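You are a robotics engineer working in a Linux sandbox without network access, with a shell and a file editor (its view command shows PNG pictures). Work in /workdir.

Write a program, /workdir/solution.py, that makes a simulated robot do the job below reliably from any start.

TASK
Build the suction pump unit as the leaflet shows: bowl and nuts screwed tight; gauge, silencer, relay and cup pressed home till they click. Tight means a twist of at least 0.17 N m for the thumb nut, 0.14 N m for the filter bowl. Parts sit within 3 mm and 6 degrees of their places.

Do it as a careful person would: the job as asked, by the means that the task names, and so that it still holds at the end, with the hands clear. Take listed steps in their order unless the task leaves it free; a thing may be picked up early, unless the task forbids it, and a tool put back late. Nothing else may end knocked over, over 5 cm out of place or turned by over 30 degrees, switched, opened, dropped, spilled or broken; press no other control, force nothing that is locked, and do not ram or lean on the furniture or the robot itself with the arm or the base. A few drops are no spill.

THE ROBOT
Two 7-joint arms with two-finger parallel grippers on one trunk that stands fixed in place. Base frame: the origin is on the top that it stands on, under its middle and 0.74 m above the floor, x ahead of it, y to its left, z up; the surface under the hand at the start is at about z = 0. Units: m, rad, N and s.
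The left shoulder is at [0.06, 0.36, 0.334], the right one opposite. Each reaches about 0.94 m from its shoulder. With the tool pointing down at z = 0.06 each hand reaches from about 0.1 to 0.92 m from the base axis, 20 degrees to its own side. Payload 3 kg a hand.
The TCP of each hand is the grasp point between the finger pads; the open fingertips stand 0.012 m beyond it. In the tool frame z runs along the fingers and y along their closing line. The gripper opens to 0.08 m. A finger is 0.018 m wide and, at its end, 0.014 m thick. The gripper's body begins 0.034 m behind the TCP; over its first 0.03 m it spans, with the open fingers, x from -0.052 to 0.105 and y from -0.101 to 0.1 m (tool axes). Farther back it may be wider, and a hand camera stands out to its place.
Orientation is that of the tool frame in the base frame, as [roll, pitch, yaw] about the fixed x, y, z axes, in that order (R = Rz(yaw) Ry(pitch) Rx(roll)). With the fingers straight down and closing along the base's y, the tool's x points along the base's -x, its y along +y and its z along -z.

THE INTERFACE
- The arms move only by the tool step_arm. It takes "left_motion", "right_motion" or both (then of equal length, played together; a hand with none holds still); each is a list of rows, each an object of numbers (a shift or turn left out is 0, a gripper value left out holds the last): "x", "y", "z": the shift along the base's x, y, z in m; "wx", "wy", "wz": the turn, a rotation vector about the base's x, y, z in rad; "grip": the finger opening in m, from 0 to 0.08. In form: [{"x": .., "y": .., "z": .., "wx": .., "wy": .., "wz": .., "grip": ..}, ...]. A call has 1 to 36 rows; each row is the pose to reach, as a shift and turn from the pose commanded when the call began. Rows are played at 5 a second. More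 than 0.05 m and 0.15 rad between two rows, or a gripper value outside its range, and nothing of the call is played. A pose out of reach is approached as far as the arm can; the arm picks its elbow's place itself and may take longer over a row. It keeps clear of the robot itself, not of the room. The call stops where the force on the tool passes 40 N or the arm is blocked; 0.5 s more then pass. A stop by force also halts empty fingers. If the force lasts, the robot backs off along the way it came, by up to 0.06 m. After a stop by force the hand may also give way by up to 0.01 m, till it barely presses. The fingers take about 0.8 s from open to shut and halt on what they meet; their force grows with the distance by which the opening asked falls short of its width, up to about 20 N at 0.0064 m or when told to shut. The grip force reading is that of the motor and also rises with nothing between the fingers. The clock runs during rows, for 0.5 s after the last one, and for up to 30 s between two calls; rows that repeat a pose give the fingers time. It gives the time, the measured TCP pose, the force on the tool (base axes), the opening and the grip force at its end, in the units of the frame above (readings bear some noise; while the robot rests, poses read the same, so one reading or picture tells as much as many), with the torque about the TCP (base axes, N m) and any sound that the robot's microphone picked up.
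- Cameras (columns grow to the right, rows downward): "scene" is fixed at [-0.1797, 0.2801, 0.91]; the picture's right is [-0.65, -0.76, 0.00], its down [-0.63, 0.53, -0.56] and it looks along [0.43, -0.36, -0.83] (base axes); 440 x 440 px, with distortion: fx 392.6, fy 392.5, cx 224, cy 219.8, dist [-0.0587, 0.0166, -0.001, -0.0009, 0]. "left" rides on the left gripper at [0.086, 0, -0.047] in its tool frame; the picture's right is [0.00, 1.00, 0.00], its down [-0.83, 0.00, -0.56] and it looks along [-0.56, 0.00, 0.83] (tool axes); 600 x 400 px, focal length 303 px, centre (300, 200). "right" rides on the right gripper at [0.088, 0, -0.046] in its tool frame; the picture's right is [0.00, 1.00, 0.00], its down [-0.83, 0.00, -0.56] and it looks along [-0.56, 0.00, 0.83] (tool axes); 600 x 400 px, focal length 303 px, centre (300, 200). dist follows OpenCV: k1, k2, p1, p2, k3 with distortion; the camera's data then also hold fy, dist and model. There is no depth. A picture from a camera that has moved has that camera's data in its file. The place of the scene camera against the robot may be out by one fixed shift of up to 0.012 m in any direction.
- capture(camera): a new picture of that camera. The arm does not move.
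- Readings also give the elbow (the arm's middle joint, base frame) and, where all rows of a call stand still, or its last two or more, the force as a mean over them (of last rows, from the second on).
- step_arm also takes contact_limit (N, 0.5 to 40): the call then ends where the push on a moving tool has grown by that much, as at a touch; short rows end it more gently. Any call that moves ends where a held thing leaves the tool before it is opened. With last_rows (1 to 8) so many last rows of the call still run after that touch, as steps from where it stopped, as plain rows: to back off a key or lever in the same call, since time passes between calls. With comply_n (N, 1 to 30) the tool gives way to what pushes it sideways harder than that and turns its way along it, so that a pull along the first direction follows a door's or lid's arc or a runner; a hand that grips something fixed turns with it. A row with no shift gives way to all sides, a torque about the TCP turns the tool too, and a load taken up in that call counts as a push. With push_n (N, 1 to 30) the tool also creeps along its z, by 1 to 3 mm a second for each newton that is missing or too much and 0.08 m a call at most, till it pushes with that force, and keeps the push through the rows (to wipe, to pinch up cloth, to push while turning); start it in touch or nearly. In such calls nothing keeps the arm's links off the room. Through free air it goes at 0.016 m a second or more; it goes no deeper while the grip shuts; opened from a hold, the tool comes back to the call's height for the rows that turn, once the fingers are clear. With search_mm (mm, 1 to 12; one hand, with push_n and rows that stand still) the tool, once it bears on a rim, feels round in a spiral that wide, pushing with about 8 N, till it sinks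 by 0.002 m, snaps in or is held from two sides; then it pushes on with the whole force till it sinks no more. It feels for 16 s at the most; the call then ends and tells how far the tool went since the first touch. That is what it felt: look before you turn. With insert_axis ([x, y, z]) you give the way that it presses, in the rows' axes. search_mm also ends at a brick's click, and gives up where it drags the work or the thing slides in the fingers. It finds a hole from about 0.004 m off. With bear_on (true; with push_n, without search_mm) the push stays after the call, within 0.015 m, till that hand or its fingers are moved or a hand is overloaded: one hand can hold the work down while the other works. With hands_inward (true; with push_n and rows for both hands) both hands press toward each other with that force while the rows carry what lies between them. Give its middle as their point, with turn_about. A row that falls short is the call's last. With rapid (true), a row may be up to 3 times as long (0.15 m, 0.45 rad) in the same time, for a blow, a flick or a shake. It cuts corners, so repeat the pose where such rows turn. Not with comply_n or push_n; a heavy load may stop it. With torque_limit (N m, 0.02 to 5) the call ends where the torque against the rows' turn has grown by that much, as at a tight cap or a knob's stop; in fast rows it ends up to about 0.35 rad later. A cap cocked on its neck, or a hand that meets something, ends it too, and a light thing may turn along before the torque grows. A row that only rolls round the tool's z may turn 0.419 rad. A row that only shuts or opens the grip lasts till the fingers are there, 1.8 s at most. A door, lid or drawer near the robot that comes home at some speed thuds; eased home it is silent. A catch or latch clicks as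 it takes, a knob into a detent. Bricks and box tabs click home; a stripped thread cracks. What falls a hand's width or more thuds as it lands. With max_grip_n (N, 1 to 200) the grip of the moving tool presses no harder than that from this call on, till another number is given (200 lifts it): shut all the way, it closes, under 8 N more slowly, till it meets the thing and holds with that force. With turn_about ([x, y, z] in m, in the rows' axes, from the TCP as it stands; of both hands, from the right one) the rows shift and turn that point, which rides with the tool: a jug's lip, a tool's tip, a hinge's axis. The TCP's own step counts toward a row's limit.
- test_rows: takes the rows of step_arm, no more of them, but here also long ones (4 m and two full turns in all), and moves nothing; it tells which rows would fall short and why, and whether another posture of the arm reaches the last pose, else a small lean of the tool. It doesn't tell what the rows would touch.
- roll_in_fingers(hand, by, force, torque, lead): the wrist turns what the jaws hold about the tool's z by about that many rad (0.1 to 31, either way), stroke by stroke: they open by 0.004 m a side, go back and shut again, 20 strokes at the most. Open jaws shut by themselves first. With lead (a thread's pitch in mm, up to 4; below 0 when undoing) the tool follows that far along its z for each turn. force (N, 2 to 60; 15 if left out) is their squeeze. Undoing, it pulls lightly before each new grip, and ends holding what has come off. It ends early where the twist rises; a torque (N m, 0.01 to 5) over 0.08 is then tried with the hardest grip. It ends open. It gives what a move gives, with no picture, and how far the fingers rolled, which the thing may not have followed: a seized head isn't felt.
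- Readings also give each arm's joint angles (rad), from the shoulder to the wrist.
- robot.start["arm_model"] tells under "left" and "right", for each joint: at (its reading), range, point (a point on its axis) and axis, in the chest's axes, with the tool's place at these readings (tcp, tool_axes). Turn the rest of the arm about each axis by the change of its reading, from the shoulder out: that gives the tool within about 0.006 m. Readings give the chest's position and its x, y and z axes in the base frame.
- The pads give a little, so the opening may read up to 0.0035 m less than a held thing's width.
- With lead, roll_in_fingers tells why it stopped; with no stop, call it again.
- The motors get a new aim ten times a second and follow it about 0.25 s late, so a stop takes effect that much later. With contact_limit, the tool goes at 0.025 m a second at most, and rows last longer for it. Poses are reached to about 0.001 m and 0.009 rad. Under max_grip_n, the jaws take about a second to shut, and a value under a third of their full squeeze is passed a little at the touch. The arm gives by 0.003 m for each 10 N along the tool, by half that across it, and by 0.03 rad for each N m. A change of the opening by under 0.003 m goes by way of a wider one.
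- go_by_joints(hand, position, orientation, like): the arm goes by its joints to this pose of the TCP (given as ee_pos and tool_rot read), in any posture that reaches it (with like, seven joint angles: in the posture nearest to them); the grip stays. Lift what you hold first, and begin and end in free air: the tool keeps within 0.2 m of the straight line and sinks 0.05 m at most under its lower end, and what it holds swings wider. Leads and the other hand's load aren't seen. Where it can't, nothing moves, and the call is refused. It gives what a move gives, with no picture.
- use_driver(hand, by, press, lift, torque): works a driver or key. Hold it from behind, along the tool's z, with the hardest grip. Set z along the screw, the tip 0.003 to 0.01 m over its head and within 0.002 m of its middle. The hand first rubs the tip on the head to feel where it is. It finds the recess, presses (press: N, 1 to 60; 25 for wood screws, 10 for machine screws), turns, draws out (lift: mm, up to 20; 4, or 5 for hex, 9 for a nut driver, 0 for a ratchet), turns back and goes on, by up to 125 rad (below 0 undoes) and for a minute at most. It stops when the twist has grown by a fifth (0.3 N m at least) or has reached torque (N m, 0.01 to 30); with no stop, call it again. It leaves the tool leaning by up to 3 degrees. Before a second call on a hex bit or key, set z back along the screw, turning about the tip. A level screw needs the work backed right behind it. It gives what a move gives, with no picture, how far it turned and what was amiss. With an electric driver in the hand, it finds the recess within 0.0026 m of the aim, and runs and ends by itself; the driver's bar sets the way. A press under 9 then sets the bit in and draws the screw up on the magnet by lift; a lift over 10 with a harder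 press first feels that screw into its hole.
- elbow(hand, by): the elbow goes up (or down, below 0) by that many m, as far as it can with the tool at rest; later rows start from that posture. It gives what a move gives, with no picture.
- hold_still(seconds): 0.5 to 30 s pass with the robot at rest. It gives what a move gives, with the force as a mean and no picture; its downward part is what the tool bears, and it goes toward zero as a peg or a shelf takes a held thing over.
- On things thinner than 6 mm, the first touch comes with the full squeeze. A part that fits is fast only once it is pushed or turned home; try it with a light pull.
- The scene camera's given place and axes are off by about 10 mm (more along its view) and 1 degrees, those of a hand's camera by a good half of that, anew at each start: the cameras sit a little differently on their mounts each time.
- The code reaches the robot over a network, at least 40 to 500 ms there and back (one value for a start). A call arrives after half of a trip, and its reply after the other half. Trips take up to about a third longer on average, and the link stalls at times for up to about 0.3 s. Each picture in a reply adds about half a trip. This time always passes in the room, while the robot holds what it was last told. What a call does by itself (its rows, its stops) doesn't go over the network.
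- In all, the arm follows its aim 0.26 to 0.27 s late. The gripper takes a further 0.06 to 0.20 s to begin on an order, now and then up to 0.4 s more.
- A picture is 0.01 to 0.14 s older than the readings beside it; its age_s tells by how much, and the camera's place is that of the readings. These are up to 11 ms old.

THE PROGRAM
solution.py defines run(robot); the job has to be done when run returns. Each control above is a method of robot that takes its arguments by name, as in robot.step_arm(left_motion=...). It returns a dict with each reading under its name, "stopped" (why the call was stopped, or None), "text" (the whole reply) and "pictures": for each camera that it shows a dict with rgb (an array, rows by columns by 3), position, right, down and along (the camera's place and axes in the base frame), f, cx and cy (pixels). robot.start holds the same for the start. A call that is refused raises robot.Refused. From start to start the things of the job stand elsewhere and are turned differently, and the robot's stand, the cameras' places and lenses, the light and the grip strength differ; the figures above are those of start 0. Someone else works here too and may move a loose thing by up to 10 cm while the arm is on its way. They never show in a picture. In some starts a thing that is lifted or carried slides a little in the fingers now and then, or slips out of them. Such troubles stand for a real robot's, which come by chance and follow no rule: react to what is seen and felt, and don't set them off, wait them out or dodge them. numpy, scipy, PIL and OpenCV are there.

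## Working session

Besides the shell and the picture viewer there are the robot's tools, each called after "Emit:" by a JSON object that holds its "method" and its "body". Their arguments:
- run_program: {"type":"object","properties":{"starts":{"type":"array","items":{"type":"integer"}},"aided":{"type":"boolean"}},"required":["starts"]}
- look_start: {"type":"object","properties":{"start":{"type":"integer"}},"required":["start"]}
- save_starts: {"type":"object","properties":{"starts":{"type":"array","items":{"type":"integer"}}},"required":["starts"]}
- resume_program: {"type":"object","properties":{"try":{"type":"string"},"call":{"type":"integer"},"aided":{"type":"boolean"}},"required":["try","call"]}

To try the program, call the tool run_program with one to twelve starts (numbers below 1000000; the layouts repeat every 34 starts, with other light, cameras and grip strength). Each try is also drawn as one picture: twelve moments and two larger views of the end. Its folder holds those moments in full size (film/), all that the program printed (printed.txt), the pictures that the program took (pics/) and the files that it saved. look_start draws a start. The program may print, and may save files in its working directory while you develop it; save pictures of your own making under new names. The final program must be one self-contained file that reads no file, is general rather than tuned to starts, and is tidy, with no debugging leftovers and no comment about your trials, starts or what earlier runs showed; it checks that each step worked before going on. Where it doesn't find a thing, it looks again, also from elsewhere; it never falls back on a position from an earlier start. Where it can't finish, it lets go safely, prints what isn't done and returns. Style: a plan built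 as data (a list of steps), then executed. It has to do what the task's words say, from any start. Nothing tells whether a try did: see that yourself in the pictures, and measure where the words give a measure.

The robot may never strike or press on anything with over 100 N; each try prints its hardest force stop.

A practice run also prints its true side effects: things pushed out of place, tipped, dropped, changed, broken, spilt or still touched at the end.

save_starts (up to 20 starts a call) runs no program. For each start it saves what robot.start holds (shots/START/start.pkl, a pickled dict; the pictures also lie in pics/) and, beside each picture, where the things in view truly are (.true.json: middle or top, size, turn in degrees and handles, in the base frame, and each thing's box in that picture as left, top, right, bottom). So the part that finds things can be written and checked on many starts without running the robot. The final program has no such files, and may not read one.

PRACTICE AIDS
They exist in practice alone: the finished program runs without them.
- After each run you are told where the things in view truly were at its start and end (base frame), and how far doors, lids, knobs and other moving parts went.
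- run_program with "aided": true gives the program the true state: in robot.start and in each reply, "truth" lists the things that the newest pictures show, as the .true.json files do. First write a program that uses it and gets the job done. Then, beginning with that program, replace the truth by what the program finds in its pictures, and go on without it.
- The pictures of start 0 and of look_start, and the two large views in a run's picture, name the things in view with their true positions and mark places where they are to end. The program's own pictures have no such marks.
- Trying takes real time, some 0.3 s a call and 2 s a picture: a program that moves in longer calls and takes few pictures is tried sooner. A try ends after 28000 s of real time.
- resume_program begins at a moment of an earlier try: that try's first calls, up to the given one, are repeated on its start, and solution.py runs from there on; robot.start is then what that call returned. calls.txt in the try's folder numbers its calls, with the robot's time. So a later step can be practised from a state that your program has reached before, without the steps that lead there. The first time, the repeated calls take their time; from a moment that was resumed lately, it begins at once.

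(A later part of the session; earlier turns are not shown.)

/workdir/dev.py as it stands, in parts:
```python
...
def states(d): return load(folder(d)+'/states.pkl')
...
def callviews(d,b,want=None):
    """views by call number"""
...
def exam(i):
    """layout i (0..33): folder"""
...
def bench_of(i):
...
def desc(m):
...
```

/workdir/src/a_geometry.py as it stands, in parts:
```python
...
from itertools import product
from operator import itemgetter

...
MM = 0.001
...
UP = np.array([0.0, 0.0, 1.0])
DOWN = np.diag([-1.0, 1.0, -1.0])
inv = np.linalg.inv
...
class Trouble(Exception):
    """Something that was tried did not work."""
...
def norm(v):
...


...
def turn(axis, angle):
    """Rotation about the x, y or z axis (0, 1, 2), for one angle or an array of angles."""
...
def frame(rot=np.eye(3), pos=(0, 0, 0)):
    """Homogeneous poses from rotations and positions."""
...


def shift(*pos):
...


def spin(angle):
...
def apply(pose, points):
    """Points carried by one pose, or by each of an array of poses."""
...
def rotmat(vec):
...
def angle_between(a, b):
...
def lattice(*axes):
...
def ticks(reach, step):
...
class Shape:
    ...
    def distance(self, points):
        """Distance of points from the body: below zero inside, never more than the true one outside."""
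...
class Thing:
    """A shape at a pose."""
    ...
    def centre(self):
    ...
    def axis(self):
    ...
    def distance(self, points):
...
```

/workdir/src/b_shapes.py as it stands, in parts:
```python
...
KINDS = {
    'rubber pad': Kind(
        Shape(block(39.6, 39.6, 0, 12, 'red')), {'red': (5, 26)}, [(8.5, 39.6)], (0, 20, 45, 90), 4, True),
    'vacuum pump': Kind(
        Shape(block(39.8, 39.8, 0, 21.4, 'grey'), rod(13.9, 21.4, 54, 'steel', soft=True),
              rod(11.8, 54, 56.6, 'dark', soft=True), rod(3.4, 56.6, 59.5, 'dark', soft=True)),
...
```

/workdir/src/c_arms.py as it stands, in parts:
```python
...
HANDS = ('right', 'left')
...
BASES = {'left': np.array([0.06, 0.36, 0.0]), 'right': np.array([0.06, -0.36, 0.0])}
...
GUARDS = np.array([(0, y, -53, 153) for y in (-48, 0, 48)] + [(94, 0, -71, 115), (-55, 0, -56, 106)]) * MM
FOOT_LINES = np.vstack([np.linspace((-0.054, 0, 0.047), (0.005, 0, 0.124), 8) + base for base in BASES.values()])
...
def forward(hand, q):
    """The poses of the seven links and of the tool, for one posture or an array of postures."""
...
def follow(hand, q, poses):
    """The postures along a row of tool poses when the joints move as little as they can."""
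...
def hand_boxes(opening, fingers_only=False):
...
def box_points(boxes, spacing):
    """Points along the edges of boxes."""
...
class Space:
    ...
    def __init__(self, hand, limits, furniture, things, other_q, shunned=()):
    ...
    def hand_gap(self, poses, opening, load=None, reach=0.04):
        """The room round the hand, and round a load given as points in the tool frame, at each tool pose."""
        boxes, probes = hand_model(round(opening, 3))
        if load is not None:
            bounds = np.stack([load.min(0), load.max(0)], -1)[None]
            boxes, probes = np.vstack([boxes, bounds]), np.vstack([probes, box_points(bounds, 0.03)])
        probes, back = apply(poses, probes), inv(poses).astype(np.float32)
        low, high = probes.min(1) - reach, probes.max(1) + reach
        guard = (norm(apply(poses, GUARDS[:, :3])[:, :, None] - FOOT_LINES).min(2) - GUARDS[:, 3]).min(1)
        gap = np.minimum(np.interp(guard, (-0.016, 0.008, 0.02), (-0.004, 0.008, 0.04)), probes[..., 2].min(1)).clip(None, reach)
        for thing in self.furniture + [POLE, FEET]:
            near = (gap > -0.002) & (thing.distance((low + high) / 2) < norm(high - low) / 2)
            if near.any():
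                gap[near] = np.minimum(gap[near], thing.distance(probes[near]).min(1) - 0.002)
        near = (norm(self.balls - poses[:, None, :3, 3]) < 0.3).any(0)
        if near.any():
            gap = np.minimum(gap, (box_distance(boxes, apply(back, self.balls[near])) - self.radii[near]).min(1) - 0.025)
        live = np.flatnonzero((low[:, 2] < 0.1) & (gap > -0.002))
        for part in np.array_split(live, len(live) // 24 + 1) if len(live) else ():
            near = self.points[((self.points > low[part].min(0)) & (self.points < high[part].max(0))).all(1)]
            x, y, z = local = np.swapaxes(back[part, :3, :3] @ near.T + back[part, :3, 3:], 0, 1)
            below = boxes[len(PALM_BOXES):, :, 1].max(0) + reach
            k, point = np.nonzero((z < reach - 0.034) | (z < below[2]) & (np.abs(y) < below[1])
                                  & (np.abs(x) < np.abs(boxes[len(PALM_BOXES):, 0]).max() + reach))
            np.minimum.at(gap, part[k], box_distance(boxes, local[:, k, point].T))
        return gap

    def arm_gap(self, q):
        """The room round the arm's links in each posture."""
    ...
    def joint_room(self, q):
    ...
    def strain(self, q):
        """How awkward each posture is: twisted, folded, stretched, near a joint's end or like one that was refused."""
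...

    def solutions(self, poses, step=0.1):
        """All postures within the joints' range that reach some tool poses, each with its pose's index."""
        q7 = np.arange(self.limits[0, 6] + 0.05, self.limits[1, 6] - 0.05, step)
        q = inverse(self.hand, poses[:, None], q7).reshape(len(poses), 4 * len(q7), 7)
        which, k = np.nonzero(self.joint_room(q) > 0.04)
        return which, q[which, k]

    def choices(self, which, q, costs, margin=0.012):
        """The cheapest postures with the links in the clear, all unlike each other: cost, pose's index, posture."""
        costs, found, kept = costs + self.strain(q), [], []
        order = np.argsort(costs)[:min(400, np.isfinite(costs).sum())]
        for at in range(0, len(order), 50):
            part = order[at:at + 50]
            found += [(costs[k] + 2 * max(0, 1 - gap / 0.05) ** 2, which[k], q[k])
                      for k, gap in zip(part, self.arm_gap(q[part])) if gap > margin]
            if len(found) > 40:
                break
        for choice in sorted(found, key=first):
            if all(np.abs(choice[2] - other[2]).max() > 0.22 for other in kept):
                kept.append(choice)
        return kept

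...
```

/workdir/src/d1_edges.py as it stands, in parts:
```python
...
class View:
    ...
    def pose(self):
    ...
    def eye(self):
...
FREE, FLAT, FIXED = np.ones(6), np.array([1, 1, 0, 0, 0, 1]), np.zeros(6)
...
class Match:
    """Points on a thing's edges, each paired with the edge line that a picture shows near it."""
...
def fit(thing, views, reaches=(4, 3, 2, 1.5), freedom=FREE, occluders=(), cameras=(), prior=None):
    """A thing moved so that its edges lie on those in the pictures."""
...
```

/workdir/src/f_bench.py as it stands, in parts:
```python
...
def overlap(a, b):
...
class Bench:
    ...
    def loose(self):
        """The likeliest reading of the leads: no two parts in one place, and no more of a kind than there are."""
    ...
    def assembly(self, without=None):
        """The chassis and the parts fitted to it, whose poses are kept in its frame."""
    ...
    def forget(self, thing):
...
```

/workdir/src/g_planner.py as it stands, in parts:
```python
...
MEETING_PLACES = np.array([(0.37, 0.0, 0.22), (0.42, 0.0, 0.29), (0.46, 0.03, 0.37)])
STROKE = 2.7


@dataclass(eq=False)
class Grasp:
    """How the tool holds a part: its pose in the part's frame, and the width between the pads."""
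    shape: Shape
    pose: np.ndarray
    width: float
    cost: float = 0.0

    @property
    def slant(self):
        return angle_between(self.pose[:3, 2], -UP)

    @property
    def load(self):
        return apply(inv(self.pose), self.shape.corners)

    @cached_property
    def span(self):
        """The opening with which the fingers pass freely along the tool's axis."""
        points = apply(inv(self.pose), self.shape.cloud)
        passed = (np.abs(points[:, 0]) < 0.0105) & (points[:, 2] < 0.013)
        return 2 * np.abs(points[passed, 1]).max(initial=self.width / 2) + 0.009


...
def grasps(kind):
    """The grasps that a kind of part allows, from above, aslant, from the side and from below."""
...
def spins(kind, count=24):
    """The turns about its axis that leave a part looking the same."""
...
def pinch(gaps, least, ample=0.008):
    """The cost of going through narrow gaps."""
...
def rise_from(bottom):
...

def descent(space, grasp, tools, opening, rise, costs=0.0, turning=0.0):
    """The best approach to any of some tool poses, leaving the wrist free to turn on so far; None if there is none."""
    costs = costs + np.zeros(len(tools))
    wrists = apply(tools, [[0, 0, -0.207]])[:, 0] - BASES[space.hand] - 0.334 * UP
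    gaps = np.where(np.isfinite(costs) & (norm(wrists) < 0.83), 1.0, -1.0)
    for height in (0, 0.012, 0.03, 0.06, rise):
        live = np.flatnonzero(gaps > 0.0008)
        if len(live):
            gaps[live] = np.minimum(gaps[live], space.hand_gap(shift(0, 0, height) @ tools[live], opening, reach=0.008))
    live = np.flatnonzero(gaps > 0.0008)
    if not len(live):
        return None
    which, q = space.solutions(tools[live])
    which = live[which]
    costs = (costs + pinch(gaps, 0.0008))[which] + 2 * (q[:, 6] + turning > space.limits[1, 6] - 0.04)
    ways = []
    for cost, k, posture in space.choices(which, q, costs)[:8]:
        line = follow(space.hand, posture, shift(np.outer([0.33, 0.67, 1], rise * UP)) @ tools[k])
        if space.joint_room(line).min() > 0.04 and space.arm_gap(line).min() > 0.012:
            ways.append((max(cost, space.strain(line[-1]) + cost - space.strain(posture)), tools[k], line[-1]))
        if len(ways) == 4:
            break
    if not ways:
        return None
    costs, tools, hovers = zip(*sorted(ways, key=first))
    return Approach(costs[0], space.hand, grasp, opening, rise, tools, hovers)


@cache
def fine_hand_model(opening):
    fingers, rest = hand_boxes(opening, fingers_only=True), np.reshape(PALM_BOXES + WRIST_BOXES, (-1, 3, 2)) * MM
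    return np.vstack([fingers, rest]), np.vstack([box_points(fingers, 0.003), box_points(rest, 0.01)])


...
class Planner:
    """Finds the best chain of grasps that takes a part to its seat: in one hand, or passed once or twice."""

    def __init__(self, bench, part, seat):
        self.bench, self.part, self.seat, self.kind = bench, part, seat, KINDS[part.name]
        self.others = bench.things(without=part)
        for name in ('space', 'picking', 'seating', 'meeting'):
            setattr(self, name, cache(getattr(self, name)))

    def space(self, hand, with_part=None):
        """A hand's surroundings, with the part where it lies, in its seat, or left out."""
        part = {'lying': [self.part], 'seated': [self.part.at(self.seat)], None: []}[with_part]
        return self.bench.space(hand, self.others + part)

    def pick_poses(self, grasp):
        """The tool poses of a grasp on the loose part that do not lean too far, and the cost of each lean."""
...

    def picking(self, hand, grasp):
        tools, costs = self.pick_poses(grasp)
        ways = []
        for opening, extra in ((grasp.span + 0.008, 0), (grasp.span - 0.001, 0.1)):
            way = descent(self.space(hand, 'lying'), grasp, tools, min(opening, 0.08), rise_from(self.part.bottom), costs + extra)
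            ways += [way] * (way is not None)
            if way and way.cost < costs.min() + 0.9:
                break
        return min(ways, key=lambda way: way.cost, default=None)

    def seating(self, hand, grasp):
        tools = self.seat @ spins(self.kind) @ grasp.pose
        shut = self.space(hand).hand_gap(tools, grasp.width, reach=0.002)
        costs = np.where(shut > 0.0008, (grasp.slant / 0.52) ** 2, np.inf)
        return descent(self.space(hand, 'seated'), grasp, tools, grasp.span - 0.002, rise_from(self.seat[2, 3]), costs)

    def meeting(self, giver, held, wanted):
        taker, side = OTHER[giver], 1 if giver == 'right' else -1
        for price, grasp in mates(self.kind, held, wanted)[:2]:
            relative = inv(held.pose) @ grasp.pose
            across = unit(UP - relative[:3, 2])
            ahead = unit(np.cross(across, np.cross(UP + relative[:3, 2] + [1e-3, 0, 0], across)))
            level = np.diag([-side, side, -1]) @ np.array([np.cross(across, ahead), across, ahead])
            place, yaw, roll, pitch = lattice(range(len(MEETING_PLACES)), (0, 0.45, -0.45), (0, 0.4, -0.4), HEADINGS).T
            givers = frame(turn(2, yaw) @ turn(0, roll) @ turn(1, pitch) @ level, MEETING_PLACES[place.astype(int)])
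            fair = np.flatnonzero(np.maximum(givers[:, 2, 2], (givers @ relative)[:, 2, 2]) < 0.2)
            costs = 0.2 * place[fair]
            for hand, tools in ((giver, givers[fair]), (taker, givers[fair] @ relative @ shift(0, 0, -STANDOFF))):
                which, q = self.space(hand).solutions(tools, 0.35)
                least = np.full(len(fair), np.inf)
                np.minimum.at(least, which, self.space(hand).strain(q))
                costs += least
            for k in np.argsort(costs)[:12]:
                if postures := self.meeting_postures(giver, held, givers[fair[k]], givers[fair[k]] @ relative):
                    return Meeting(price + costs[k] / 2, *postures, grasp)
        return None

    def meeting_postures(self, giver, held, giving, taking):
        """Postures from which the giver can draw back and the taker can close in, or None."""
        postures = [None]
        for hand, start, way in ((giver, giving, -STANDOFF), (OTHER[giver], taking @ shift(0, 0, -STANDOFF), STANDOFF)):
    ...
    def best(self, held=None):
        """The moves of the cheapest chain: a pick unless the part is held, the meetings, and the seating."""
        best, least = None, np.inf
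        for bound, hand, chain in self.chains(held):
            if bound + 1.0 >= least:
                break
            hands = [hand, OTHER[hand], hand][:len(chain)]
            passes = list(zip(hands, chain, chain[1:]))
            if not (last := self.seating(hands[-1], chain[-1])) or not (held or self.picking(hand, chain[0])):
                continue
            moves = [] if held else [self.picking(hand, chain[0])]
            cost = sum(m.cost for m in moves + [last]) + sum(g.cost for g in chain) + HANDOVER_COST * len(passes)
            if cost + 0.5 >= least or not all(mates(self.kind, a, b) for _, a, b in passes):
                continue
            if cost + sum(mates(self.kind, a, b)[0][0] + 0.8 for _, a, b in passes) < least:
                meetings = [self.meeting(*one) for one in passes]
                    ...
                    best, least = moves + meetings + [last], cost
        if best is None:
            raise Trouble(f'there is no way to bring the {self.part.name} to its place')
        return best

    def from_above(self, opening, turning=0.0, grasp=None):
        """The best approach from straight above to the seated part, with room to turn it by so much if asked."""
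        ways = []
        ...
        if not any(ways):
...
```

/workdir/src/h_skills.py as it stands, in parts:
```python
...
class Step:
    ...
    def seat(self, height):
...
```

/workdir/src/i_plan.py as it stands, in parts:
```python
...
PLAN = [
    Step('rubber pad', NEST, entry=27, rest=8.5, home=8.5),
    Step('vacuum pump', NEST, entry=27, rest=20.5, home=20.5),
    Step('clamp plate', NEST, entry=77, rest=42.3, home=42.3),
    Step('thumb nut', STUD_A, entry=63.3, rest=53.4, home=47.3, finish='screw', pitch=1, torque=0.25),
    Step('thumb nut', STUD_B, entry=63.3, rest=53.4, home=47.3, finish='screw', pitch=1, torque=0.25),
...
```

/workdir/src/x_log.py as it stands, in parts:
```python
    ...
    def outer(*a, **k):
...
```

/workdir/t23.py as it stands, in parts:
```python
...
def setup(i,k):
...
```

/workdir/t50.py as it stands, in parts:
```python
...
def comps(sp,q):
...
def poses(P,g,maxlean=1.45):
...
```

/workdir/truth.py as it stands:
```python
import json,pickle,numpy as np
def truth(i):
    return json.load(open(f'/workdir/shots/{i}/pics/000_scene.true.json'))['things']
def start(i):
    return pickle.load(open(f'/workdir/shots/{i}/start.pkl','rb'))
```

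```bash
cd /workdir; python3 - <<'E'
p='src/g_planner.py';s=open(p).read()
a=s.index('@dataclass\nclass Approach:');b=s.index('@dataclass\nclass Meeting:')
s=s[:a]+'''@dataclass
class Approach:
    """Ways for a hand to come down to a grasp in a straight line: tool poses, and for each the posture high above it."""
    cost: float
    hand: str
    grasp: Grasp
    opening: float
    tools: list
    hovers: list


'''+s[b:]
s=s.replace('''STROKE = 2.7
''','''STROKES = (2.7, 1.8, 1.05, 0.5)
cost_of = attrgetter('cost')
''')
s=s.replace('''    @cached_property
    def span(self):
        """The opening with which the fingers pass freely along the tool's axis."""
        points = apply(inv(self.pose), self.shape.cloud)
        passed = (np.abs(points[:, 0]) < 0.0105) & (points[:, 2] < 0.013)
        return 2 * np.abs(points[passed, 1]).max(initial=self.width / 2) + 0.009
''','''    @cached_property
    def span(self):
        return max(float(span_of(self.shape.cloud, self.pose)), self.width + 0.009)
''')
s=s.replace('''@dataclass(eq=False)
class Grasp:''','''def span_of(points, tools):
    """The opening with which the fingers pass some points freely on their way along each tool's axis."""
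    x, y, z = np.moveaxis(apply(inv(tools), points), -1, 0)
    return 2 * np.where((np.abs(x) < 0.0105) & (z < 0.013), np.abs(y), 0).max(-1) + 0.009


@dataclass(eq=False)
class Grasp:''')
a=s.index('def descent(');b=s.index('@cache\ndef fine_hand_model')
s=s[:a]+'''def descent(space, grasp, tools, opening, rise, costs=0.0, ways=UP, turning=0.0):
    """The best approach to any of some tool poses, with room to roll on by so much there; None if there is none.

    The way of each pose is how the hand shifts, on drawing back, for each metre that it rises.
    """
    costs, ways = costs + space.stigma(tools), ways + np.zeros((len(tools), 3))
    wrists = apply(tools, [[0, 0, -0.207]])[:, 0] - BASES[space.hand] - 0.334 * UP
    gaps = np.where(np.isfinite(costs) & (norm(wrists) < 0.83), 1.0, -1.0)
    for height in (0, 0.012, 0.03, 0.06, rise):
        live = np.flatnonzero(gaps > 0.0008)
        if len(live):
            gaps[live] = np.minimum(gaps[live], space.hand_gap(shift(height * ways[live]) @ tools[live], opening, reach=0.008))
    costs = costs + pinch(gaps, 0.0008)
    live = np.argsort(costs)[:min(300, np.isfinite(costs).sum())]
    which, q = space.solutions(tools[live])
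    which, found = live[which], []
    prices = np.where(q[:, 6] + turning < space.limits[1, 6] - 0.04, costs[which], np.inf)
    for cost, k, posture in space.choices(which, q, prices)[:16]:
        line = follow(space.hand, posture, shift(np.outer([0.33, 0.67, 1], rise * ways[k])) @ tools[k])
        passed = np.vstack([line, posture + np.outer(np.arange(0, turning, 0.4), np.eye(7)[6])])
        if space.joint_room(passed).min() > 0.04 and space.arm_gap(passed).min() > 0.012:
            found.append((cost + max(0, space.strain(line[-1]) - space.strain(posture)), tools[k], line[-1]))
        if len(found) == 4:
            break
    if not found:
        return None
    costs, tools, hovers = zip(*sorted(found, key=first))
    return Approach(costs[0], space.hand, grasp, opening, tools, hovers)


def cheapest(options):
    return min(filter(None, options), key=cost_of, default=None)


'''+s[b:]
s=s.replace('''    def __init__(self, bench, part, seat):
        self.bench, self.part, self.seat, self.kind = bench, part, seat, KINDS[part.name]
''','''    def __init__(self, bench, part, seat=None, drop=0.0):
        self.bench, self.part, self.seat, self.drop, self.kind = bench, part, seat, drop, KINDS[part.name]
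''')
s=s.replace('''        part = {'lying': [self.part], 'seated': [self.part.at(self.seat)], None: []}[with_part]
        return self.bench.space(hand, self.others + part)
''','''        part = self.part.at(self.seat) if with_part == 'seated' else self.part
        return self.bench.space(hand, self.others + [part] * bool(with_part))
''')
a=s.index('    def picking(');b=s.index('    def meeting(')
s=s[:a]+'''    def picking(self, hand, grasp):
        tools, costs = self.pick_poses(grasp)
        space, rise = self.space(hand, 'lying'), rise_from(self.part.bottom)
        wide = descent(space, grasp, tools, min(grasp.span + 0.008, 0.08), rise, costs)
        if wide and wide.cost < costs.min() + 0.9:
            return wide
        return cheapest([wide, descent(space, grasp, tools, grasp.span - 0.001, rise, costs + 0.1)])

    def seating(self, hand, grasp):
        options = []
        for drop in {0.0, self.drop}:
            tools = shift(drop * UP) @ self.seat @ spins(self.kind) @ grasp.pose
            shut = self.space(hand).hand_gap(tools, grasp.width, reach=0.002)
            costs = np.where(shut > 0.0008, (grasp.slant / 0.52) ** 2 + 150 * drop, np.inf)
            rise = rise_from(self.seat[2, 3] + drop)
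            options.append(descent(self.space(hand, 'seated'), grasp, tools, grasp.span - 0.002, rise, costs))
        return cheapest(options)

    def rough_poses(self):
        """Tool poses from all round that have the part between the pads, and the cost of each lean and misfit."""
        part, axes = self.part, self.part.pose[:3, :3]
        points = apply(part.pose, [part.shape.middle] + [hold[0] * MM * UP for hold in self.kind.holds[:2]])
        heading = np.arctan2(*axes[1::-1, 2 if abs(part.axis[2]) < 0.95 else 0])
        point, yaw, lean, skew, depth = lattice(
            range(len(points)), np.arange(24) * np.pi / 12, ticks(1.3, 0.26), (0, 0.25, -0.25), (0.003, 0.0075)).T
        rots = turn(2, heading + yaw) @ turn(1, lean) @ turn(0, skew) @ DOWN
        tools = frame(rots, points[point.astype(int)] - depth[:, None] * rots[:, :, 2])
        closing = np.abs(rots[:, :, 1] @ axes)
        square = closing.max(1) if self.kind.sides else np.maximum(closing[:, 2], norm(closing[:, :2]))
        misfit = np.arccos(square.clip(0, 1))
        return tools, (misfit / 0.35) ** 2 + (lean / 0.7) ** 2 + 4 * skew ** 2 + 80 * depth

    def snatching(self):
        """The best rough pick, good only for moving the part aside; None if there is none."""
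        tools, costs = self.rough_poses()
        cloud, best = self.part.cloud(), None
        openings = np.ceil(np.hstack([span_of(cloud, part) for part in np.array_split(tools, 12)]) / 0.004) * 0.004
        clutter = cKDTree(self.space('right').points)
        for opening, hand in product(np.unique(openings[openings < 0.081]), HANDS):
            space = self.space(hand, 'lying')
            live = np.flatnonzero((openings == opening) & (costs < (best.cost - 0.3 if best else np.inf)))
            live = live[space.hand_gap(tools[live], opening, reach=0.002) > 0.0008]
            if not len(live):
                continue
            k, veer = lattice(live[np.argsort(costs[live])[:150]], (0, 0.45, -0.45, 0.85, -0.85)).T
            k, sides = k.astype(int), tools[k.astype(int), :3, 1]
            ways = np.einsum('nij,nj->ni', rotmat(veer[:, None] * sides), UP - sides * sides[:, 2:])
            ways /= ways[:, 2:]
            passed = cloud[::len(cloud) // 80] + np.multiply.outer([0.012, 0.025, 0.04, 0.06], ways)[:, :, None]
            snags = (clutter.query(passed, distance_upper_bound=0.004)[0] < 0.004).any((0, 2)) & (veer != 0)
            prices = np.where(snags, np.inf, costs[k] + veer ** 2)
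            best = cheapest([best, descent(space, None, tools[k], opening, rise_from(self.part.bottom), prices, ways)])
        return best

'''+s[b:]
s=s.replace('''        """The moves of the cheapest chain: a pick unless the part is held, the meetings, and the seating."""''','''        """The moves of the cheapest chain, if any: a pick unless the part is held, the meetings, and the seating."""''')
s=s.replace('''        if best is None:
            raise Trouble(f'there is no way to bring the {self.part.name} to its place')
        return best
''','''        return best
''')
a=s.index('    def from_above(')
s=s[:a]+'''    def from_above(self, grasps, opening, turning=0.0):
        """The best approach from straight above to the seated part, with room to turn it by so much; or None."""
        options = []
        for hand, grasp in product(HANDS, grasps):
            space, tools = self.space(hand), self.seat @ spin(np.arange(24) * np.pi / 12) @ grasp.pose
            gaps = space.hand_gap(tools, opening - 0.003 * (turning > 0), reach=0.008)
            swept = np.min([np.roll(gaps, k) for k in range(int(np.ceil(turning / 0.265)) + 1)], 0)
            costs = grasp.cost + pinch(swept, 0.0003)
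            options.append(descent(space, grasp, tools, opening, rise_from(self.seat[2, 3]), costs, turning=turning))
        return cheapest(options)

    def screwing(self):
        """The best approach for turning the seated part and the stroke that it leaves room for, or None."""
        upright, options = [g for g in grasps(self.kind) if g.slant < 0.1 and g.cost < 0.25], []
        for price, stroke in enumerate(STROKES):
            if all(price + 0.5 < option[0] for option in options):
                if approach := self.from_above(upright, upright[0].width + 0.01, stroke):
                    options.append((price + approach.cost, approach, stroke))
        return min(options, key=first)[1:] if options else None


'''
open(p,'w').write(s)

p='src/a_geometry.py';s=open(p).read()
s=s.replace('from operator import itemgetter','from operator import attrgetter, itemgetter')
open(p,'w').write(s)

p='src/c_arms.py';s=open(p).read()
s=s.replace('''    def solutions(self''','''    def stigma(self, poses):
        """The cost of each tool pose for being like one that led to trouble."""
        bad = forward(self.hand, np.reshape(self.shunned, (-1, 7)))[:, 7]
        apart = np.abs(poses[:, None] - bad)[..., :3, :] / [0.2, 0.2, 0.2, 0.015]
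        return 4.0 * (apart.max((2, 3)) < 1).sum(1)

    def solutions(self''')
s=s.replace('''order = np.argsort(costs)[:min(400, np.isfinite(costs).sum())]
        for at in range(0, len(order), 50):
            part = order[at:at + 50]''','''order = np.argsort(costs)[:min(2000, np.isfinite(costs).sum())]
        for at in range(0, len(order), 80):
            part = order[at:at + 80]''')
open(p,'w').write(s)
E
cat > t22.py <<'E'
from dev import *
def aside(b,t,out,tag):
    a=Planner(b,t).snatching()
    if not a: return None
    w=forward(a.hand,a.hovers[0])[7,:3,3]-a.tools[0][:3,3]
    out.append(f"{tag}:{t.name.split()[-1][:4]} {a.hand[0].upper()} t{np.degrees(angle_between(a.tools[0][:3,2],-UP)):.0f} o{a.opening*1e3:.0f} v{np.degrees(angle_between(w,UP)):.0f}({a.cost:.1f})")
    b.forget(t);S=lattice(np.arange(.26,.46,.02),np.arange(b.wall+.15,.2,.02),[.03])
    room=np.min([x.distance(S) for x in b.screens+b.assembly()+b.loose()],0);p=S[(np.minimum(room,.11)-.05*norm(S-b.chassis.centre)).argmax()]
    n=t.at(shift(*(p-t.centre)[:2],.009-t.bottom)@t.pose);b.leads[n]=1;return n
for i in map(int,sys.argv[1:]):
    b=bench_of(i);out=[];T0=time.time()
    for k,s in enumerate(PLAN):
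        t0=time.time();r=[f'{k}'+s.part.split()[-1][:4]];bad=False;moved=[]
        t=[t for t in b.loose() if t.name==s.part][0]
        for tries in range(5):
            M=Planner(b,t,b.chassis.pose@s.seat(s.rest),.01*(k==0)).best()
            if M: break
            bad=True
            if t not in moved and (n:=aside(b,t,r,'self')): t=n;moved.append(t);continue
            at=(b.chassis.pose@s.seat(0))[:3,3] if t in moved else t.centre
            for o in sorted([o for o in b.loose() if o is not t and o not in moved and norm(o.centre-at)<.13],key=lambda o:norm(o.centre-at)-o.centre[2]):
                if n:=aside(b,o,r,'clear'): moved.append(n);break
            else: break
        if M: r+=map(desc,M);bad|=len(M)>3 or max(m.cost for m in M)>5 or len(M)>2 and t.axis[2]>.9
        else: r.append('NOWAY')
        b.forget(t)
        p=Thing(s.part,KINDS[s.part].shape,s.seat(s.home));b.fitted.append(p)
        if s.finish=='screw':
            a=Planner(b,p,b.chassis.pose@s.seat(s.home)).screwing()
            r.append(f'screw {desc(a[0])} s{a[1]}' if a else 'NOSCREW');bad|=not a or a[0].cost>4 or a[1]<1.5
        dt=time.time()-t0
        if dt>15: r.append('[%.0fs]'%dt)
        if bad: out.append(' '.join(r))
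    print(i,'%.0fs'%(time.time()-T0),' | '.join(out),flush=True)
E
cat > dry.sh <<'E'
#!/bin/sh
# dry.sh script [layouts] : runs on two cores
s=$1; shift; L=${@:-$(seq 0 33)}
echo $L | tr ' ' '\n' | xargs -P2 -n1 python3 $s > o1.txt 2>&1; sort -s -n -k1,1 o1.txt
E
chmod +x dry.sh; time ./dry.sh t22.py
```

```text
0 19s 0pad self:pad R t15 o56 v0(3.2) R0/16 t0(0.0) R0/16 t0(0.8) | 9sile NOWAY
1 24s 5coil self:coil R t61 o40 v27(5.3) L0/20 t0(0.0) L0/20 t0(0.5) | 9sile self:sile R t15 o40 v0(4.6) L90/14 t0(0.4) pass>15/43(0.4) R15/43 t15(0.8)
2 10s 
3 23s 7nut L15/17 t15(0.8) L15/17 t15(0.8) screw R0/17 t0(4.2) s2.7
4 16s 
5 19s 7nut L15/17 t15(1.0) L15/17 t15(0.8) screw L0/17 t0(1.2) s0.5
6 20s 5coil NOWAY | 9sile self:sile L t21 o32 v29(2.3) L0/31 t0(0.0) L0/31 t0(0.5)
7 31s 12rela self:rela L t21 o44 v14(2.1) R30/32 t30(0.8) R30/32 t30(1.5)
8 22s 
9 17s 
10 26s 5coil self:coil L t33 o40 v12(2.2) L0/20 t0(0.0) L0/20 t0(0.5) | 9sile self:sile L t0 o72 v0(1.4) R90/14 t0(0.5) pass>0/40(0.7) L0/40 t0(0.4)
11 27s 3nut self:nut R t30 o36 v26(2.9) L0/17 t0(0.1) L0/17 t0(0.5) screw L0/17 t0(1.1) s1.8 | 5coil self:coil R t60 o40 v0(3.8) L0/20 t0(0.0) L0/20 t0(0.5) | 6elem self:elem L t46 o36 v28(2.7) L0/20 t0(0.0) L0/20 t0(0.5)
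12 20s 7nut L0/17 t0(0.3) L0/17 t0(0.8) screw L0/17 t0(1.2) s0.5
13 13s 
14 32s 5coil R30/20 t30(5.1) R30/20 t30(2.6) | 11cup self:cup R t0 o60 v0(0.8) R75/5 t9(1.7) pass>15/31(0.7) L15/31 t15(0.6) | 12rela NOWAY
15 12s 0pad self:pad L t15 o52 v0(1.6) R0/16 t0(0.3) R0/16 t0(1.7)
16 17s 6elem self:elem R t21 o36 v14(4.2) L0/20 t0(0.0) L0/20 t0(0.5)
17 11s 11cup self:cup R t21 o40 v14(4.9) R0/25 t0(0.0) R0/25 t0(0.8)
18 17s 
19 19s 7nut L0/14 t1(0.6) L0/14 t0(0.8) screw L0/17 t0(1.0) s0.5
20 21s 9sile clear:gaug L t45 o52 v26(2.3) NOWAY
21 28s 0pad self:pad L t15 o64 v0(4.2) R0/16 t0(0.3) R0/16 t0(2.7) | 4nut clear:gaug R t0 o52 v0(0.4) NOWAY screw R0/17 t0(2.6) s1.8 | 7nut clear:cup R t30 o36 v0(3.6) NOWAY screw R0/17 t0(2.8) s2.7 | 9sile R90/36 t0(0.9) pass>180/7(0.2) pass>0/37(1.0) R0/37 t0(1.3)
22 20s 7nut L0/17 t0(0.2) L0/17 t0(0.7) screw L0/17 t0(0.7) s0.5 | 9sile self:sile R t46 o28 v10(4.9) L0/31 t0(0.0) L0/31 t0(0.5)
23 18s 7nut L15/17 t15(0.8) L15/17 t15(0.9) screw R0/17 t0(4.0) s2.7 | 10gaug self:gaug L t15 o52 v0(2.2) L0/34 t0(0.0) L0/34 t0(0.5)
24 27s 6elem self:elem L t15 o28 v26(2.2) R90/6 t0(0.2) pass>0/32(0.6) L0/32 t0(0.5) | 9sile self:sile R t60 o28 v0(4.5) L0/31 t0(0.0) L0/31 t0(0.4) | 11cup self:cup R t45 o36 v26(4.6) R0/25 t0(0.0) R0/25 t0(0.6)
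25 26s 7nut NOWAY screw R0/17 t0(2.3) s2.7 | 8bowl R15/35 t15(0.3) R15/35 t15(2.5) screw R0/35 t0(4.2) s2.7 | 9sile self:sile R t0 o72 v0(1.1) R90/36 t1(1.0) pass>180/7(0.2) pass>0/40(0.9) R0/40 t0(0.9)
26 17s 4nut L0/17 t0(0.2) L0/17 t0(0.6) screw L0/17 t0(0.7) s1.05 | 7nut L15/17 t15(0.9) L15/17 t15(0.8) NOSCREW | 9sile R45/41 t45(2.1) R45/41 t45(5.8) | 12rela self:rela R t15 o36 v0(0.6) NOWAY
27 12s 
28 24s 5coil self:coil L t45 o40 v26(3.6) L0/20 t0(0.0) L0/20 t0(0.5)
29 18s 3nut self:nut R t15 o36 v26(2.4) R0/14 t0(0.6) R0/14 t0(0.5) screw L0/17 t0(1.1) s1.8
30 21s 11cup self:cup R t60 o36 v0(4.1) L0/25 t0(0.0) L0/25 t0(0.4)
31 13s 
32 14s 
33 16s 0pad self:pad L t15 o56 v0(2.5) L15/15 t15(1.4) L15/15 t15(2.6)
real	5m48.611s
user	11m4.412s
sys	0m3.213s
```

```bash
cd /workdir; python3 - <<'E'
p='src/g_planner.py';s=open(p).read()
s=s.replace('''ticks(1.3, 0.26), (0, 0.25, -0.25), (0.003, 0.0075)).T
        rots = turn(2, heading + yaw) @ turn(1, lean) @ turn(0, skew) @ DOWN
        tools = frame(rots, points[point.astype(int)] - depth[:, None] * rots[:, :, 2])
''','''ticks(1.3, 0.26), (0, 0.25, -0.25), (0.003, 0.007, 0.0093)).T
        rots = turn(2, heading + yaw) @ turn(1, lean) @ turn(0, skew) @ DOWN
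        inset = np.c_[np.sign(rots[:, 2, 0].round(3)) * (depth - 0.003), 0 * depth, -depth]
        tools = frame(rots, points[point.astype(int)]) @ shift(inset)
''')
s=s.replace("+ 4 * skew ** 2 + 80 * depth","+ 4 * skew ** 2 + (depth / 0.007) ** 3")
open(p,'w').write(s)
E
time ./dry.sh t22.py 0 6 14 20 21 25
```

```text
0 19s 0pad self:pad R t15 o60 v0(3.6) R0/16 t0(0.0) R0/16 t0(0.8) | 9sile NOWAY
6 21s 5coil NOWAY | 9sile self:sile L t21 o32 v29(2.1) L0/31 t0(0.0) L0/31 t0(0.5)
14 32s 5coil R30/20 t30(5.1) R30/20 t30(2.6) | 11cup self:cup R t0 o60 v0(0.6) R75/5 t9(1.7) pass>15/31(0.7) L15/31 t15(0.6) | 12rela NOWAY
20 21s 9sile clear:gaug L t45 o52 v26(2.2) NOWAY
21 30s 0pad self:pad L t15 o64 v0(4.5) R0/16 t0(0.3) R0/16 t0(2.7) | 4nut self:nut L t15 o36 v0(2.1) L30/13 t25(1.2) L30/13 t30(1.7) screw R0/17 t0(2.6) s1.8 | 7nut clear:cup R t30 o36 v0(3.5) self:nut R t45 o36 v26(5.6) R15/17 t15(0.5) R15/17 t15(1.3) screw R0/17 t0(2.8) s2.7 | 9sile R90/36 t0(0.9) pass>180/7(0.2) pass>0/37(1.0) R0/37 t0(1.3)
25 25s 7nut self:nut L t45 o36 v26(4.2) R15/17 t15(1.3) R15/17 t15(1.2) screw R0/17 t0(2.3) s2.7 | 8bowl R15/35 t15(0.3) R15/35 t15(2.5) screw R0/35 t0(4.2) s2.7 | 9sile self:sile R t0 o72 v0(1.6) R90/36 t1(1.0) pass>180/7(0.2) pass>0/40(0.9) R0/40 t0(0.9)
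real	1m17.840s
user	2m25.394s
sys	0m0.747s
```

```bash
cd /workdir; cat > t51.py <<'E'
from t50 import *
for a in sys.argv[1:]:
    i,k=map(int,a.split(':'));b,s,t,P=setup(i,k)
    for o in b.loose():
        if o is not t and norm(o.centre-t.centre)<.06: b.forget(o) if not overlap(o,t) else None
    P=Planner(b,t)
    T,c=P.rough_poses();op=np.hstack([span_of(t.cloud(),p) for p in np.array_split(T,12)]);op=np.ceil(op/.004)*.004
    print(a,t.centre,t.axis,'wall',b.wall)
    for h in HANDS:
        sp=P.space(h,'lying');g=np.full(len(T),-1.)
        for o in np.unique(op[op<.081]): g[op==o]=sp.hand_gap(T[op==o],o,reach=.008)
        F=np.flatnonzero(g>-.003);w,q=sp.solutions(T[F]);print(h,'free',(g>.0008).sum(),len(F),'ik',len(set(w)))
        if not len(q): continue
        C=comps(sp,q);m=np.min(list(C.values()),0);sc=np.minimum(m-.012,(g[F][w]-.0008)*3)
        seen=set()
        for j in np.argsort(-sc):
            n=F[w[j]]
            if n in seen: continue
            seen.add(n);R=T[n]
            guard=(norm(apply(R,GUARDS[:,:3])[:,None]-FOOT_LINES).min(1)-GUARDS[:,3]).min()
            print('  z',R[:3,2].round(2),'x',R[:3,0].round(2),'o%.0f c%.1f gap%.1f e%.0f'%(op[n]*1e3,c[n],g[n]*1e3,guard*1e3),q[j].round(1),' '.join(f'{k}{v[j]*1e3:.0f}' for k,v in C.items() if v[j]<.02))
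            if len(seen)>4: break
E
python3 t51.py 0:9 20:9 6:5
```

```text
0:9 [ 0.167 -0.449  0.007] [0.84  0.543 0.01 ] wall -0.5390000000000839
right free 0 44 ik 39
  z [-0.57 -0.44 -0.69] x [-0.68 -0.22  0.7 ] o28 c3.9 gap-1.4 e-11 [-0.2  0.3  0.  -3.  -1.   2.4  0.4] feet6
  z [-0.67 -0.28 -0.69] x [-0.71 -0.04  0.7 ] o32 c4.8 gap-1.7 e-5 [-0.1  0.3 -0.2 -3.  -0.7  2.5  0.3] 
  z [-0.71 -0.16 -0.69] x [-0.6  -0.39  0.7 ] o28 c4.1 gap-1.7 e-1 [-1.6 -1.2  2.1 -2.9  1.2  1.9 -1.4] 
  z [-0.67 -0.22 -0.71] x [-0.68 -0.22  0.7 ] o28 c4.1 gap-2.0 e1 [-2.1 -0.6  2.3 -3.   0.5  2.5 -0.7] 
  z [-0.67 -0.22 -0.71] x [-0.68 -0.22  0.7 ] o32 c2.8 gap-2.2 e-1 [-1.5 -1.2  2.2 -2.9  1.2  2.  -1.2] 
left free 0 44 ik 8
  z [-0.57 -0.44 -0.69] x [-0.68 -0.22  0.7 ] o28 c3.9 gap-1.4 e-11 [-0.8  1.5 -1.  -1.1  0.3  2.5 -1.5] things15
  z [-0.59 -0.38 -0.71] x [-0.6  -0.39  0.7 ] o28 c2.2 gap-2.2 e-11 [-1.2  1.3 -0.2 -0.9 -0.7  2.3 -1.3] things14
  z [-0.59 -0.38 -0.71] x [-0.6  -0.39  0.7 ] o28 c3.6 gap-2.5 e-13 [ 2.3 -1.6  2.1 -1.   0.3  2.4 -1.7] 
  z [ 0.19 -0.17 -0.97] x [ 0.72 -0.65  0.26] o64 c3.0 gap-3.0 e-12 [-1.2  1.3 -0.5 -0.9  0.9  2.2  2.1] feet-30 other-43
  z [ 0.19 -0.17 -0.97] x [ 0.72 -0.65  0.26] o76 c1.7 gap-2.0 e-12 [ 2.  -1.3  2.6 -0.9  0.9  2.2  2.1] feet-32 other-44
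20:9 [ 0.162 -0.45   0.008] [ 0.632 -0.775  0.033] wall -0.5400000000000837
right free 0 78 ik 66
  z [-0.64 -0.29 -0.71] x [-0.65 -0.29  0.7 ] o68 c4.2 gap-2.2 e-12 [-1.6 -1.   2.2 -3.   1.1  2.2 -1.2] 
  z [-0.49 -0.08 -0.87] x [-0.86 -0.14  0.5 ] o52 c5.1 gap-2.3 e-13 [-0.3  0.6  0.1 -2.7  2.6  3.6 -2.9] furn3
  z [-0.7  -0.18 -0.69] x [-0.71  0.07  0.7 ] o52 c7.0 gap-2.5 e6 [ 1.3  0.9 -0.9 -2.9  0.9  2.2 -0.8] furn13
  z [-0.35 -0.05 -0.94] x [ 0.78 -0.57 -0.26] o32 c3.6 gap-2.5 e-10 [-0.2  0.5 -0.  -2.8  2.7  3.4  0.9] feet20 furn3
  z [-0.7  -0.18 -0.69] x [-0.71  0.07  0.7 ] o48 c7.0 gap-2.6 e-8 [-1.8 -0.9  2.2 -2.9  1.   2.2 -0.8] hand17
left free 0 78 ik 16
  z [-0.14 -0.2  -0.97] x [ 0.81 -0.59  0.  ] o32 c3.2 gap-2.9 e-7 [ 2.1 -1.5  2.2 -0.7  0.9  2.1  2.2] feet-0 other17
  z [-0.09 -0.23 -0.97] x [ 0.93 -0.36  0.  ] o40 c4.8 gap-2.7 e-3 [ 2.1 -1.5  2.3 -0.8  0.9  2.2  1.9] feet-6 other11
  z [-0.14 -0.2  -0.97] x [ 0.81 -0.59  0.  ] o32 c3.2 gap-2.7 e-13 [-1.1  1.4 -0.8 -0.9  0.7  2.2  2.2] feet-7 other13
  z [-0.09 -0.23 -0.97] x [ 0.93 -0.36  0.  ] o40 c4.8 gap-2.9 e-8 [-1.1  1.4 -0.8 -0.8  0.8  2.3  1.9] feet-10 other7
  z [-0.03 -0.35 -0.94] x [ 0.61 -0.75  0.26] o28 c2.8 gap-2.5 e-13 [ 2.2 -1.5  2.1 -0.9  1.2  2.3  2.3] feet-11 other2
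6:5 [ 0.099 -0.482  0.013] [0.722 0.692 0.   ] wall -0.5890000000000783
right free 13 72 ik 72
  z [-0.71  0.14 -0.69] x [-0.61  0.37  0.7 ] o52 c4.3 gap-2.5 e-13 [-2.4 -0.7  2.3 -3.   0.8  2.4 -0.7] hand10 furn3
  z [-0.71  0.14 -0.69] x [-0.61  0.37  0.7 ] o52 c5.7 gap-2.5 e-13 [-2.2 -0.9  2.2 -3.   1.   2.3 -0.8] hand9 furn4
  z [-0.68  0.2  -0.71] x [-0.68  0.2   0.7 ] o52 c3.6 gap-2.0 e-12 [-2.1 -1.2  2.2 -2.9  1.3  1.9 -1.2] furn-8
  z [-0.65  0.32 -0.69] x [-0.49  0.51  0.7 ] o56 c4.3 gap-2.2 e-12 [-2.4 -0.8  2.2 -2.9  0.9  2.2 -0.7] hand5 furn-19
  z [-0.65  0.32 -0.69] x [-0.49  0.51  0.7 ] o56 c3.0 gap-2.2 e-12 [-0.6  0.3 -0.3 -3.  -0.4  2.5  0.2] hand7 furn-20
left free 8 68 ik 0
```

```bash
cd /workdir; python3 - <<'E'
p='src/g_planner.py';s=open(p).read()
a=s.index('    def rough_poses(');b=s.index('    def meeting(')
s=s[:a]+'''    def rough_poses(self, height, yaw, lean, skew, depth):
        """Tool poses with a point of the part's axis between the pads, their openings, and what lean and misfit cost."""
        rots = turn(2, yaw) @ turn(1, lean) @ turn(0, skew) @ DOWN
        inset = np.c_[np.tanh(9 * rots[:, 2, 0]) * (depth - 0.003), 0 * depth, -depth]
        tools = frame(rots, apply(self.part.pose, np.outer(height, UP))) @ shift(inset)
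        spans = np.hstack([span_of(self.part.cloud(), some) for some in np.array_split(tools, 20)])
        closing = np.abs(rots[:, :, 1] @ self.part.pose[:3, :3])
        square = closing.max(1) if self.kind.sides else np.maximum(closing[:, 2], norm(closing[:, :2]))
        costs = (np.arccos(square.clip(0, 1)) / 0.35) ** 2 + (lean / 0.7) ** 2 + 4 * skew ** 2 + (depth / 0.007) ** 3
        return tools, np.ceil(spans / 0.004) * 0.004, costs

    def ways_out(self, tools):
        """Upright and slanting ways to draw the part out: each one's tool pose, its shift per rise, and its cost."""
        which, veer = lattice(range(len(tools)), (0, 0.45, -0.45, 0.85, -0.85)).T
        sides = tools[which.astype(int), :3, 1]
        ways = np.einsum('nij,nj->ni', rotmat(veer[:, None] * sides), UP - sides * sides[:, 2:])
        ways, cloud = ways / ways[:, 2:], self.part.cloud()
        passed = cloud[::len(cloud) // 80] + np.multiply.outer([0.012, 0.025, 0.04, 0.06], ways)[:, :, None]
        room = cKDTree(self.space('right').points).query(passed, distance_upper_bound=0.004)[0].min((0, 2))
        return which.astype(int), ways, np.where((room < 0.004) & (veer != 0), np.inf, veer ** 2)

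    def snatching(self):
        """The best rough pick, good only for moving the part aside, or None. The search closes in on near misses."""
        part, random, best = self.part, np.random.default_rng(0), None
        heights = [part.shape.middle[2]] + [hold[0] * MM for hold in self.kind.holds[:2]]
        heading = np.arctan2(*part.pose[1::-1, 2 if abs(part.axis[2]) < 0.95 else 0])
        trials = lattice(heights, heading + DIAL, ticks(1.3, 0.26), (0, 0.25, -0.25), (0.003, 0.007, 0.0093))
        for _ in range(5):
            tools, openings, costs = self.rough_poses(*trials.T)
            gaps = np.full(len(tools), -1.0)
            for opening in np.unique(openings[openings < 0.081]):
                live = np.flatnonzero((openings == opening) & (costs < (best.cost - 0.3 if best else 9)))
                gaps[live] = self.space('right', 'lying').hand_gap(tools[live], opening, reach=0.008)
                live = live[gaps[live] > 0.0008]
                live = live[np.argsort(costs[live])[:150]]
                for hand in HANDS if len(live) else ():
                    which, ways, prices = self.ways_out(tools[live])
                    best = cheapest([best, descent(self.space(hand, 'lying'), None, tools[live[which]], opening,
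                                                   rise_from(part.bottom), costs[live[which]] + prices, ways)])
            if best and best.cost < 4:
                break
            trials = trials[np.argsort(0.0003 * costs - gaps)[:120]].repeat(20, 0)
            trials += random.normal(0, (0.002, 0.1, 0.08, 0.06, 0.001), trials.shape)
            trials = trials.clip((min(heights), -9, -1.4, -0.4, 0.002), (max(heights), 12, 1.4, 0.4, 0.0095))
        return best

'''+s[b:]
s=s.replace("self.seat @ spin(np.arange(24) * np.pi / 12) @ grasp.pose","self.seat @ spin(DIAL) @ grasp.pose")
s=s.replace("STROKES = (","DIAL = np.arange(24) * np.pi / 12\nSTROKES = (")
open(p,'w').write(s)
E
time ./dry.sh t22.py 0 6 14 20 21 25 2>&1 | cut -c1-400
```

```text
0 20s 0pad self:pad R t15 o60 v0(3.6) R0/16 t0(0.0) R0/16 t0(0.8) | 9sile NOWAY
6 26s 5coil NOWAY | 9sile self:sile L t21 o32 v29(2.1) L0/31 t0(0.0) L0/31 t0(0.5)
14 38s 5coil R30/20 t30(5.1) R30/20 t30(2.6) | 11cup self:cup R t0 o60 v0(0.6) R75/5 t9(1.7) pass>15/31(0.7) L15/31 t15(0.6) | 12rela self:rela R t54 o48 v29(8.4) R15/33 t15(0.8) R15/33 t15(1.3)
20 21s 9sile clear:gaug L t45 o52 v26(2.2) NOWAY
21 49s 0pad self:pad L t14 o60 v1(3.8) R0/16 t0(0.3) R0/16 t0(2.7) | 4nut self:nut L t15 o36 v0(2.1) L30/13 t25(1.2) L30/13 t30(1.7) screw R0/17 t0(2.6) s1.8 | 7nut self:nut L t6 o36 v26(2.9) R15/17 t17(1.4) R15/17 t15(1.4) screw R0/17 t0(2.8) s2.7 | 9sile R90/36 t0(0.9) pass>180/7(0.2) pass>0/37(1.0) R0/37 t0(1.3) | 11cup self:cup R t7 o40 v2(5.1) L0/25 t1(0.0) L0/25 t0(0.4)
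25 27s 7nut self:nut L t24 o36 v1(3.2) R15/17 t15(1.3) R15/17 t15(1.2) screw R0/17 t0(2.3) s2.7 | 8bowl R15/35 t15(0.3) R15/35 t15(2.5) screw R0/35 t0(4.2) s2.7 | 9sile self:sile R t0 o72 v0(1.6) R90/36 t1(1.0) pass>180/7(0.2) pass>0/40(0.9) R0/40 t0(0.9)
real	1m38.319s
user	2m58.271s
sys	0m1.515s
```

```bash
cd /workdir; cat > t52.py <<'E'
from t50 import *
for a in sys.argv[1:]:
    i,k=map(int,a.split(':'));b,s,t,P=setup(i,k)
    for o in b.loose():
        if o is not t and norm(o.centre-t.centre)<.06: b.leads.pop(o)
    P=Planner(b,t);rng=np.random.default_rng(0);H=[t.shape.middle[2]]+[h[0]*MM for h in P.kind.holds[:2]]
    X=rng.uniform((min(H),0,-1.4,-.4,.002),(max(H),6.3,1.4,.4,.0095),(6000,5));brd=min(b.boards,key=lambda x:x.distance(t.centre))
    print(a,t.centre,'board corners',apply(brd.pose,brd.shape.solids[0].lower)[:,:2].ravel())
    for it in range(7):
        T,op,c=P.rough_poses(*X.T);C=np.full((len(T),4),-1.)
        for o in np.unique(op[op<.081]):
            m=op==o;pts=apply(T[m],box_points(hand_boxes(o),.008))
            C[m]=np.c_[pts[...,2].min(1),((norm(apply(T[m],GUARDS[:,:3])[:,:,None]-FOOT_LINES).min(2)-GUARDS[:,3]).min(1)+.008)/2,pts[...,1].min(1)-b.wall-.002,brd.distance(pts).min(1)]
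        sc=C.min(1)-.0002*c;o=np.argsort(-sc)
        if it==6: break
        X=np.vstack([X[o[:50]],X[o[:100]].repeat(20,0)+rng.normal(0,(.002,.1,.08,.06,.001),(2000,5))*.8**it]).clip((min(H),-9,-1.4,-.4,.002),(max(H),12,1.4,.4,.0095))
    for j in o[:40:8]: print('  ',X[j],'z',T[j,:3,2].round(2),'o%.0f c%.1f'%(op[j]*1e3,c[j]),'table guard wall board',(C[j]*1e3).round(1))
E
python3 t52.py 0:9 20:9 6:5
```

```text
0:9 [ 0.167 -0.449  0.007] board corners [ 0.17 -0.27  0.17 -0.42  0.4  -0.42  0.4  -0.27]
   [ 0.036  4.89   0.591 -0.004  0.009] z [-0.1   0.55 -0.83] o56 c4.5 table guard wall board [3.9 3.5 3.5 5.1]
   [ 0.035  4.896  0.572 -0.012  0.009] z [-0.11  0.53 -0.84] o52 c4.3 table guard wall board [3.5 3.3 3.7 5.3]
   [0.034 4.897 0.574 0.003 0.009] z [-0.1   0.53 -0.84] o52 c4.1 table guard wall board [3.3 3.1 3.4 5.3]
   [0.035 4.879 0.591 0.006 0.009] z [-0.09  0.55 -0.83] o52 c4.6 table guard wall board [3.8 3.1 3.6 6.2]
   [0.036 4.874 0.601 0.017 0.009] z [-0.07  0.56 -0.82] o56 c4.7 table guard wall board [3.4 3.1 3.4 6.3]
20:9 [ 0.162 -0.45   0.008] board corners [ 0.17 -0.27  0.17 -0.42  0.4  -0.42  0.4  -0.27]
   [0.029 2.348 0.125 0.132 0.009] z [-0.01 -0.18 -0.98] o28 c2.7 table guard wall board [1.5 1.1 1.  9.7]
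   [0.028 2.339 0.104 0.124 0.009] z [-0.02 -0.16 -0.99] o28 c2.1 table guard wall board [0.9 1.  0.8 9.2]
   [0.03  2.342 0.142 0.156 0.009] z [-0.01 -0.21 -0.98] o28 c2.7 table guard wall board [0.9 1.1 1.  9.3]
   [0.036 2.361 0.262 0.149 0.009] z [ 0.08 -0.29 -0.96] o28 c2.6 table guard wall board [ 1.   0.8  1.  13. ]
   [ 0.036  4.818  0.356 -0.11   0.009] z [-0.15  0.33 -0.93] o44 c5.1 table guard wall board [ 1.3  1.6  1.4 20.3]
6:5 [ 0.099 -0.482  0.013] board corners [ 0.138 -0.314  0.12  -0.462  0.348 -0.49   0.366 -0.342]
   [ 0.021  4.692  0.881 -0.014  0.009] z [ 0.    0.77 -0.64] o60 c9.0 table guard wall board [9.1 8.5 8.5 8.5]
   [ 0.021  4.694  0.885 -0.002  0.009] z [ 0.01  0.77 -0.63] o60 c9.1 table guard wall board [9.4 8.5 8.4 8.3]
   [0.02  4.713 0.882 0.01  0.009] z [ 0.01  0.77 -0.64] o60 c8.4 table guard wall board [8.1 8.2 8.3 8.5]
   [0.02  4.724 0.886 0.005 0.009] z [-0.    0.77 -0.63] o60 c8.2 table guard wall board [8.3 8.5 8.  8.1]
   [ 0.021  4.69   0.885 -0.022  0.009] z [-0.    0.77 -0.63] o60 c8.5 table guard wall board [8.  8.7 8.5 8.2]
```

```bash
cd /workdir; python3 - <<'E'
p='src/c_arms.py';s=open(p).read()
s=s.replace("near = (gap > -0.002) &","near = (gap > -0.008) &").replace("(low[:, 2] < 0.1) & (gap > -0.002)","(low[:, 2] < 0.1) & (gap > -min(reach, 0.008))")
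open(p,'w').write(s)
E
cat > t53.py <<'E'
from dev import *
def fixture(thing,views,occ):
    M=[Match(v,thing,2,occ,pitch=2) for v in views];tot=n=0
    for m in M:
        k=thing.shape.owner[m.edges]>0;tot+=(m.weight*np.exp(-m.miss**2/2))[k].sum();n+=k.sum()
    return tot/(n+20)
for i in map(int,sys.argv[1:]):
    b=bench_of(i);s=[x for x in states(exam(i)) if x['tag']=='surveyed'][0];V=[v for n,v in callviews(exam(i),b,range(s['n']+1)).items()]
    ov=[v for v in V if v.pose[2,2]<-.9 and v.eye[2]>.3];out=[]
    for B in b.boards:
        for vs in (ov,V):
            o=[fit(B.at(B.pose@spin(a)),vs,(4,3,2),FLAT) for a in (0,np.pi)]
            out.append('%.2f/%.2f'%tuple(fixture(x,vs,b.screens+[b.chassis]) for x in o))
    print(i,len(ov),len(V),*out,flush=True)
E
./dry.sh t53.py | paste - - | column -t
```

```text
bash: column: command not found
```

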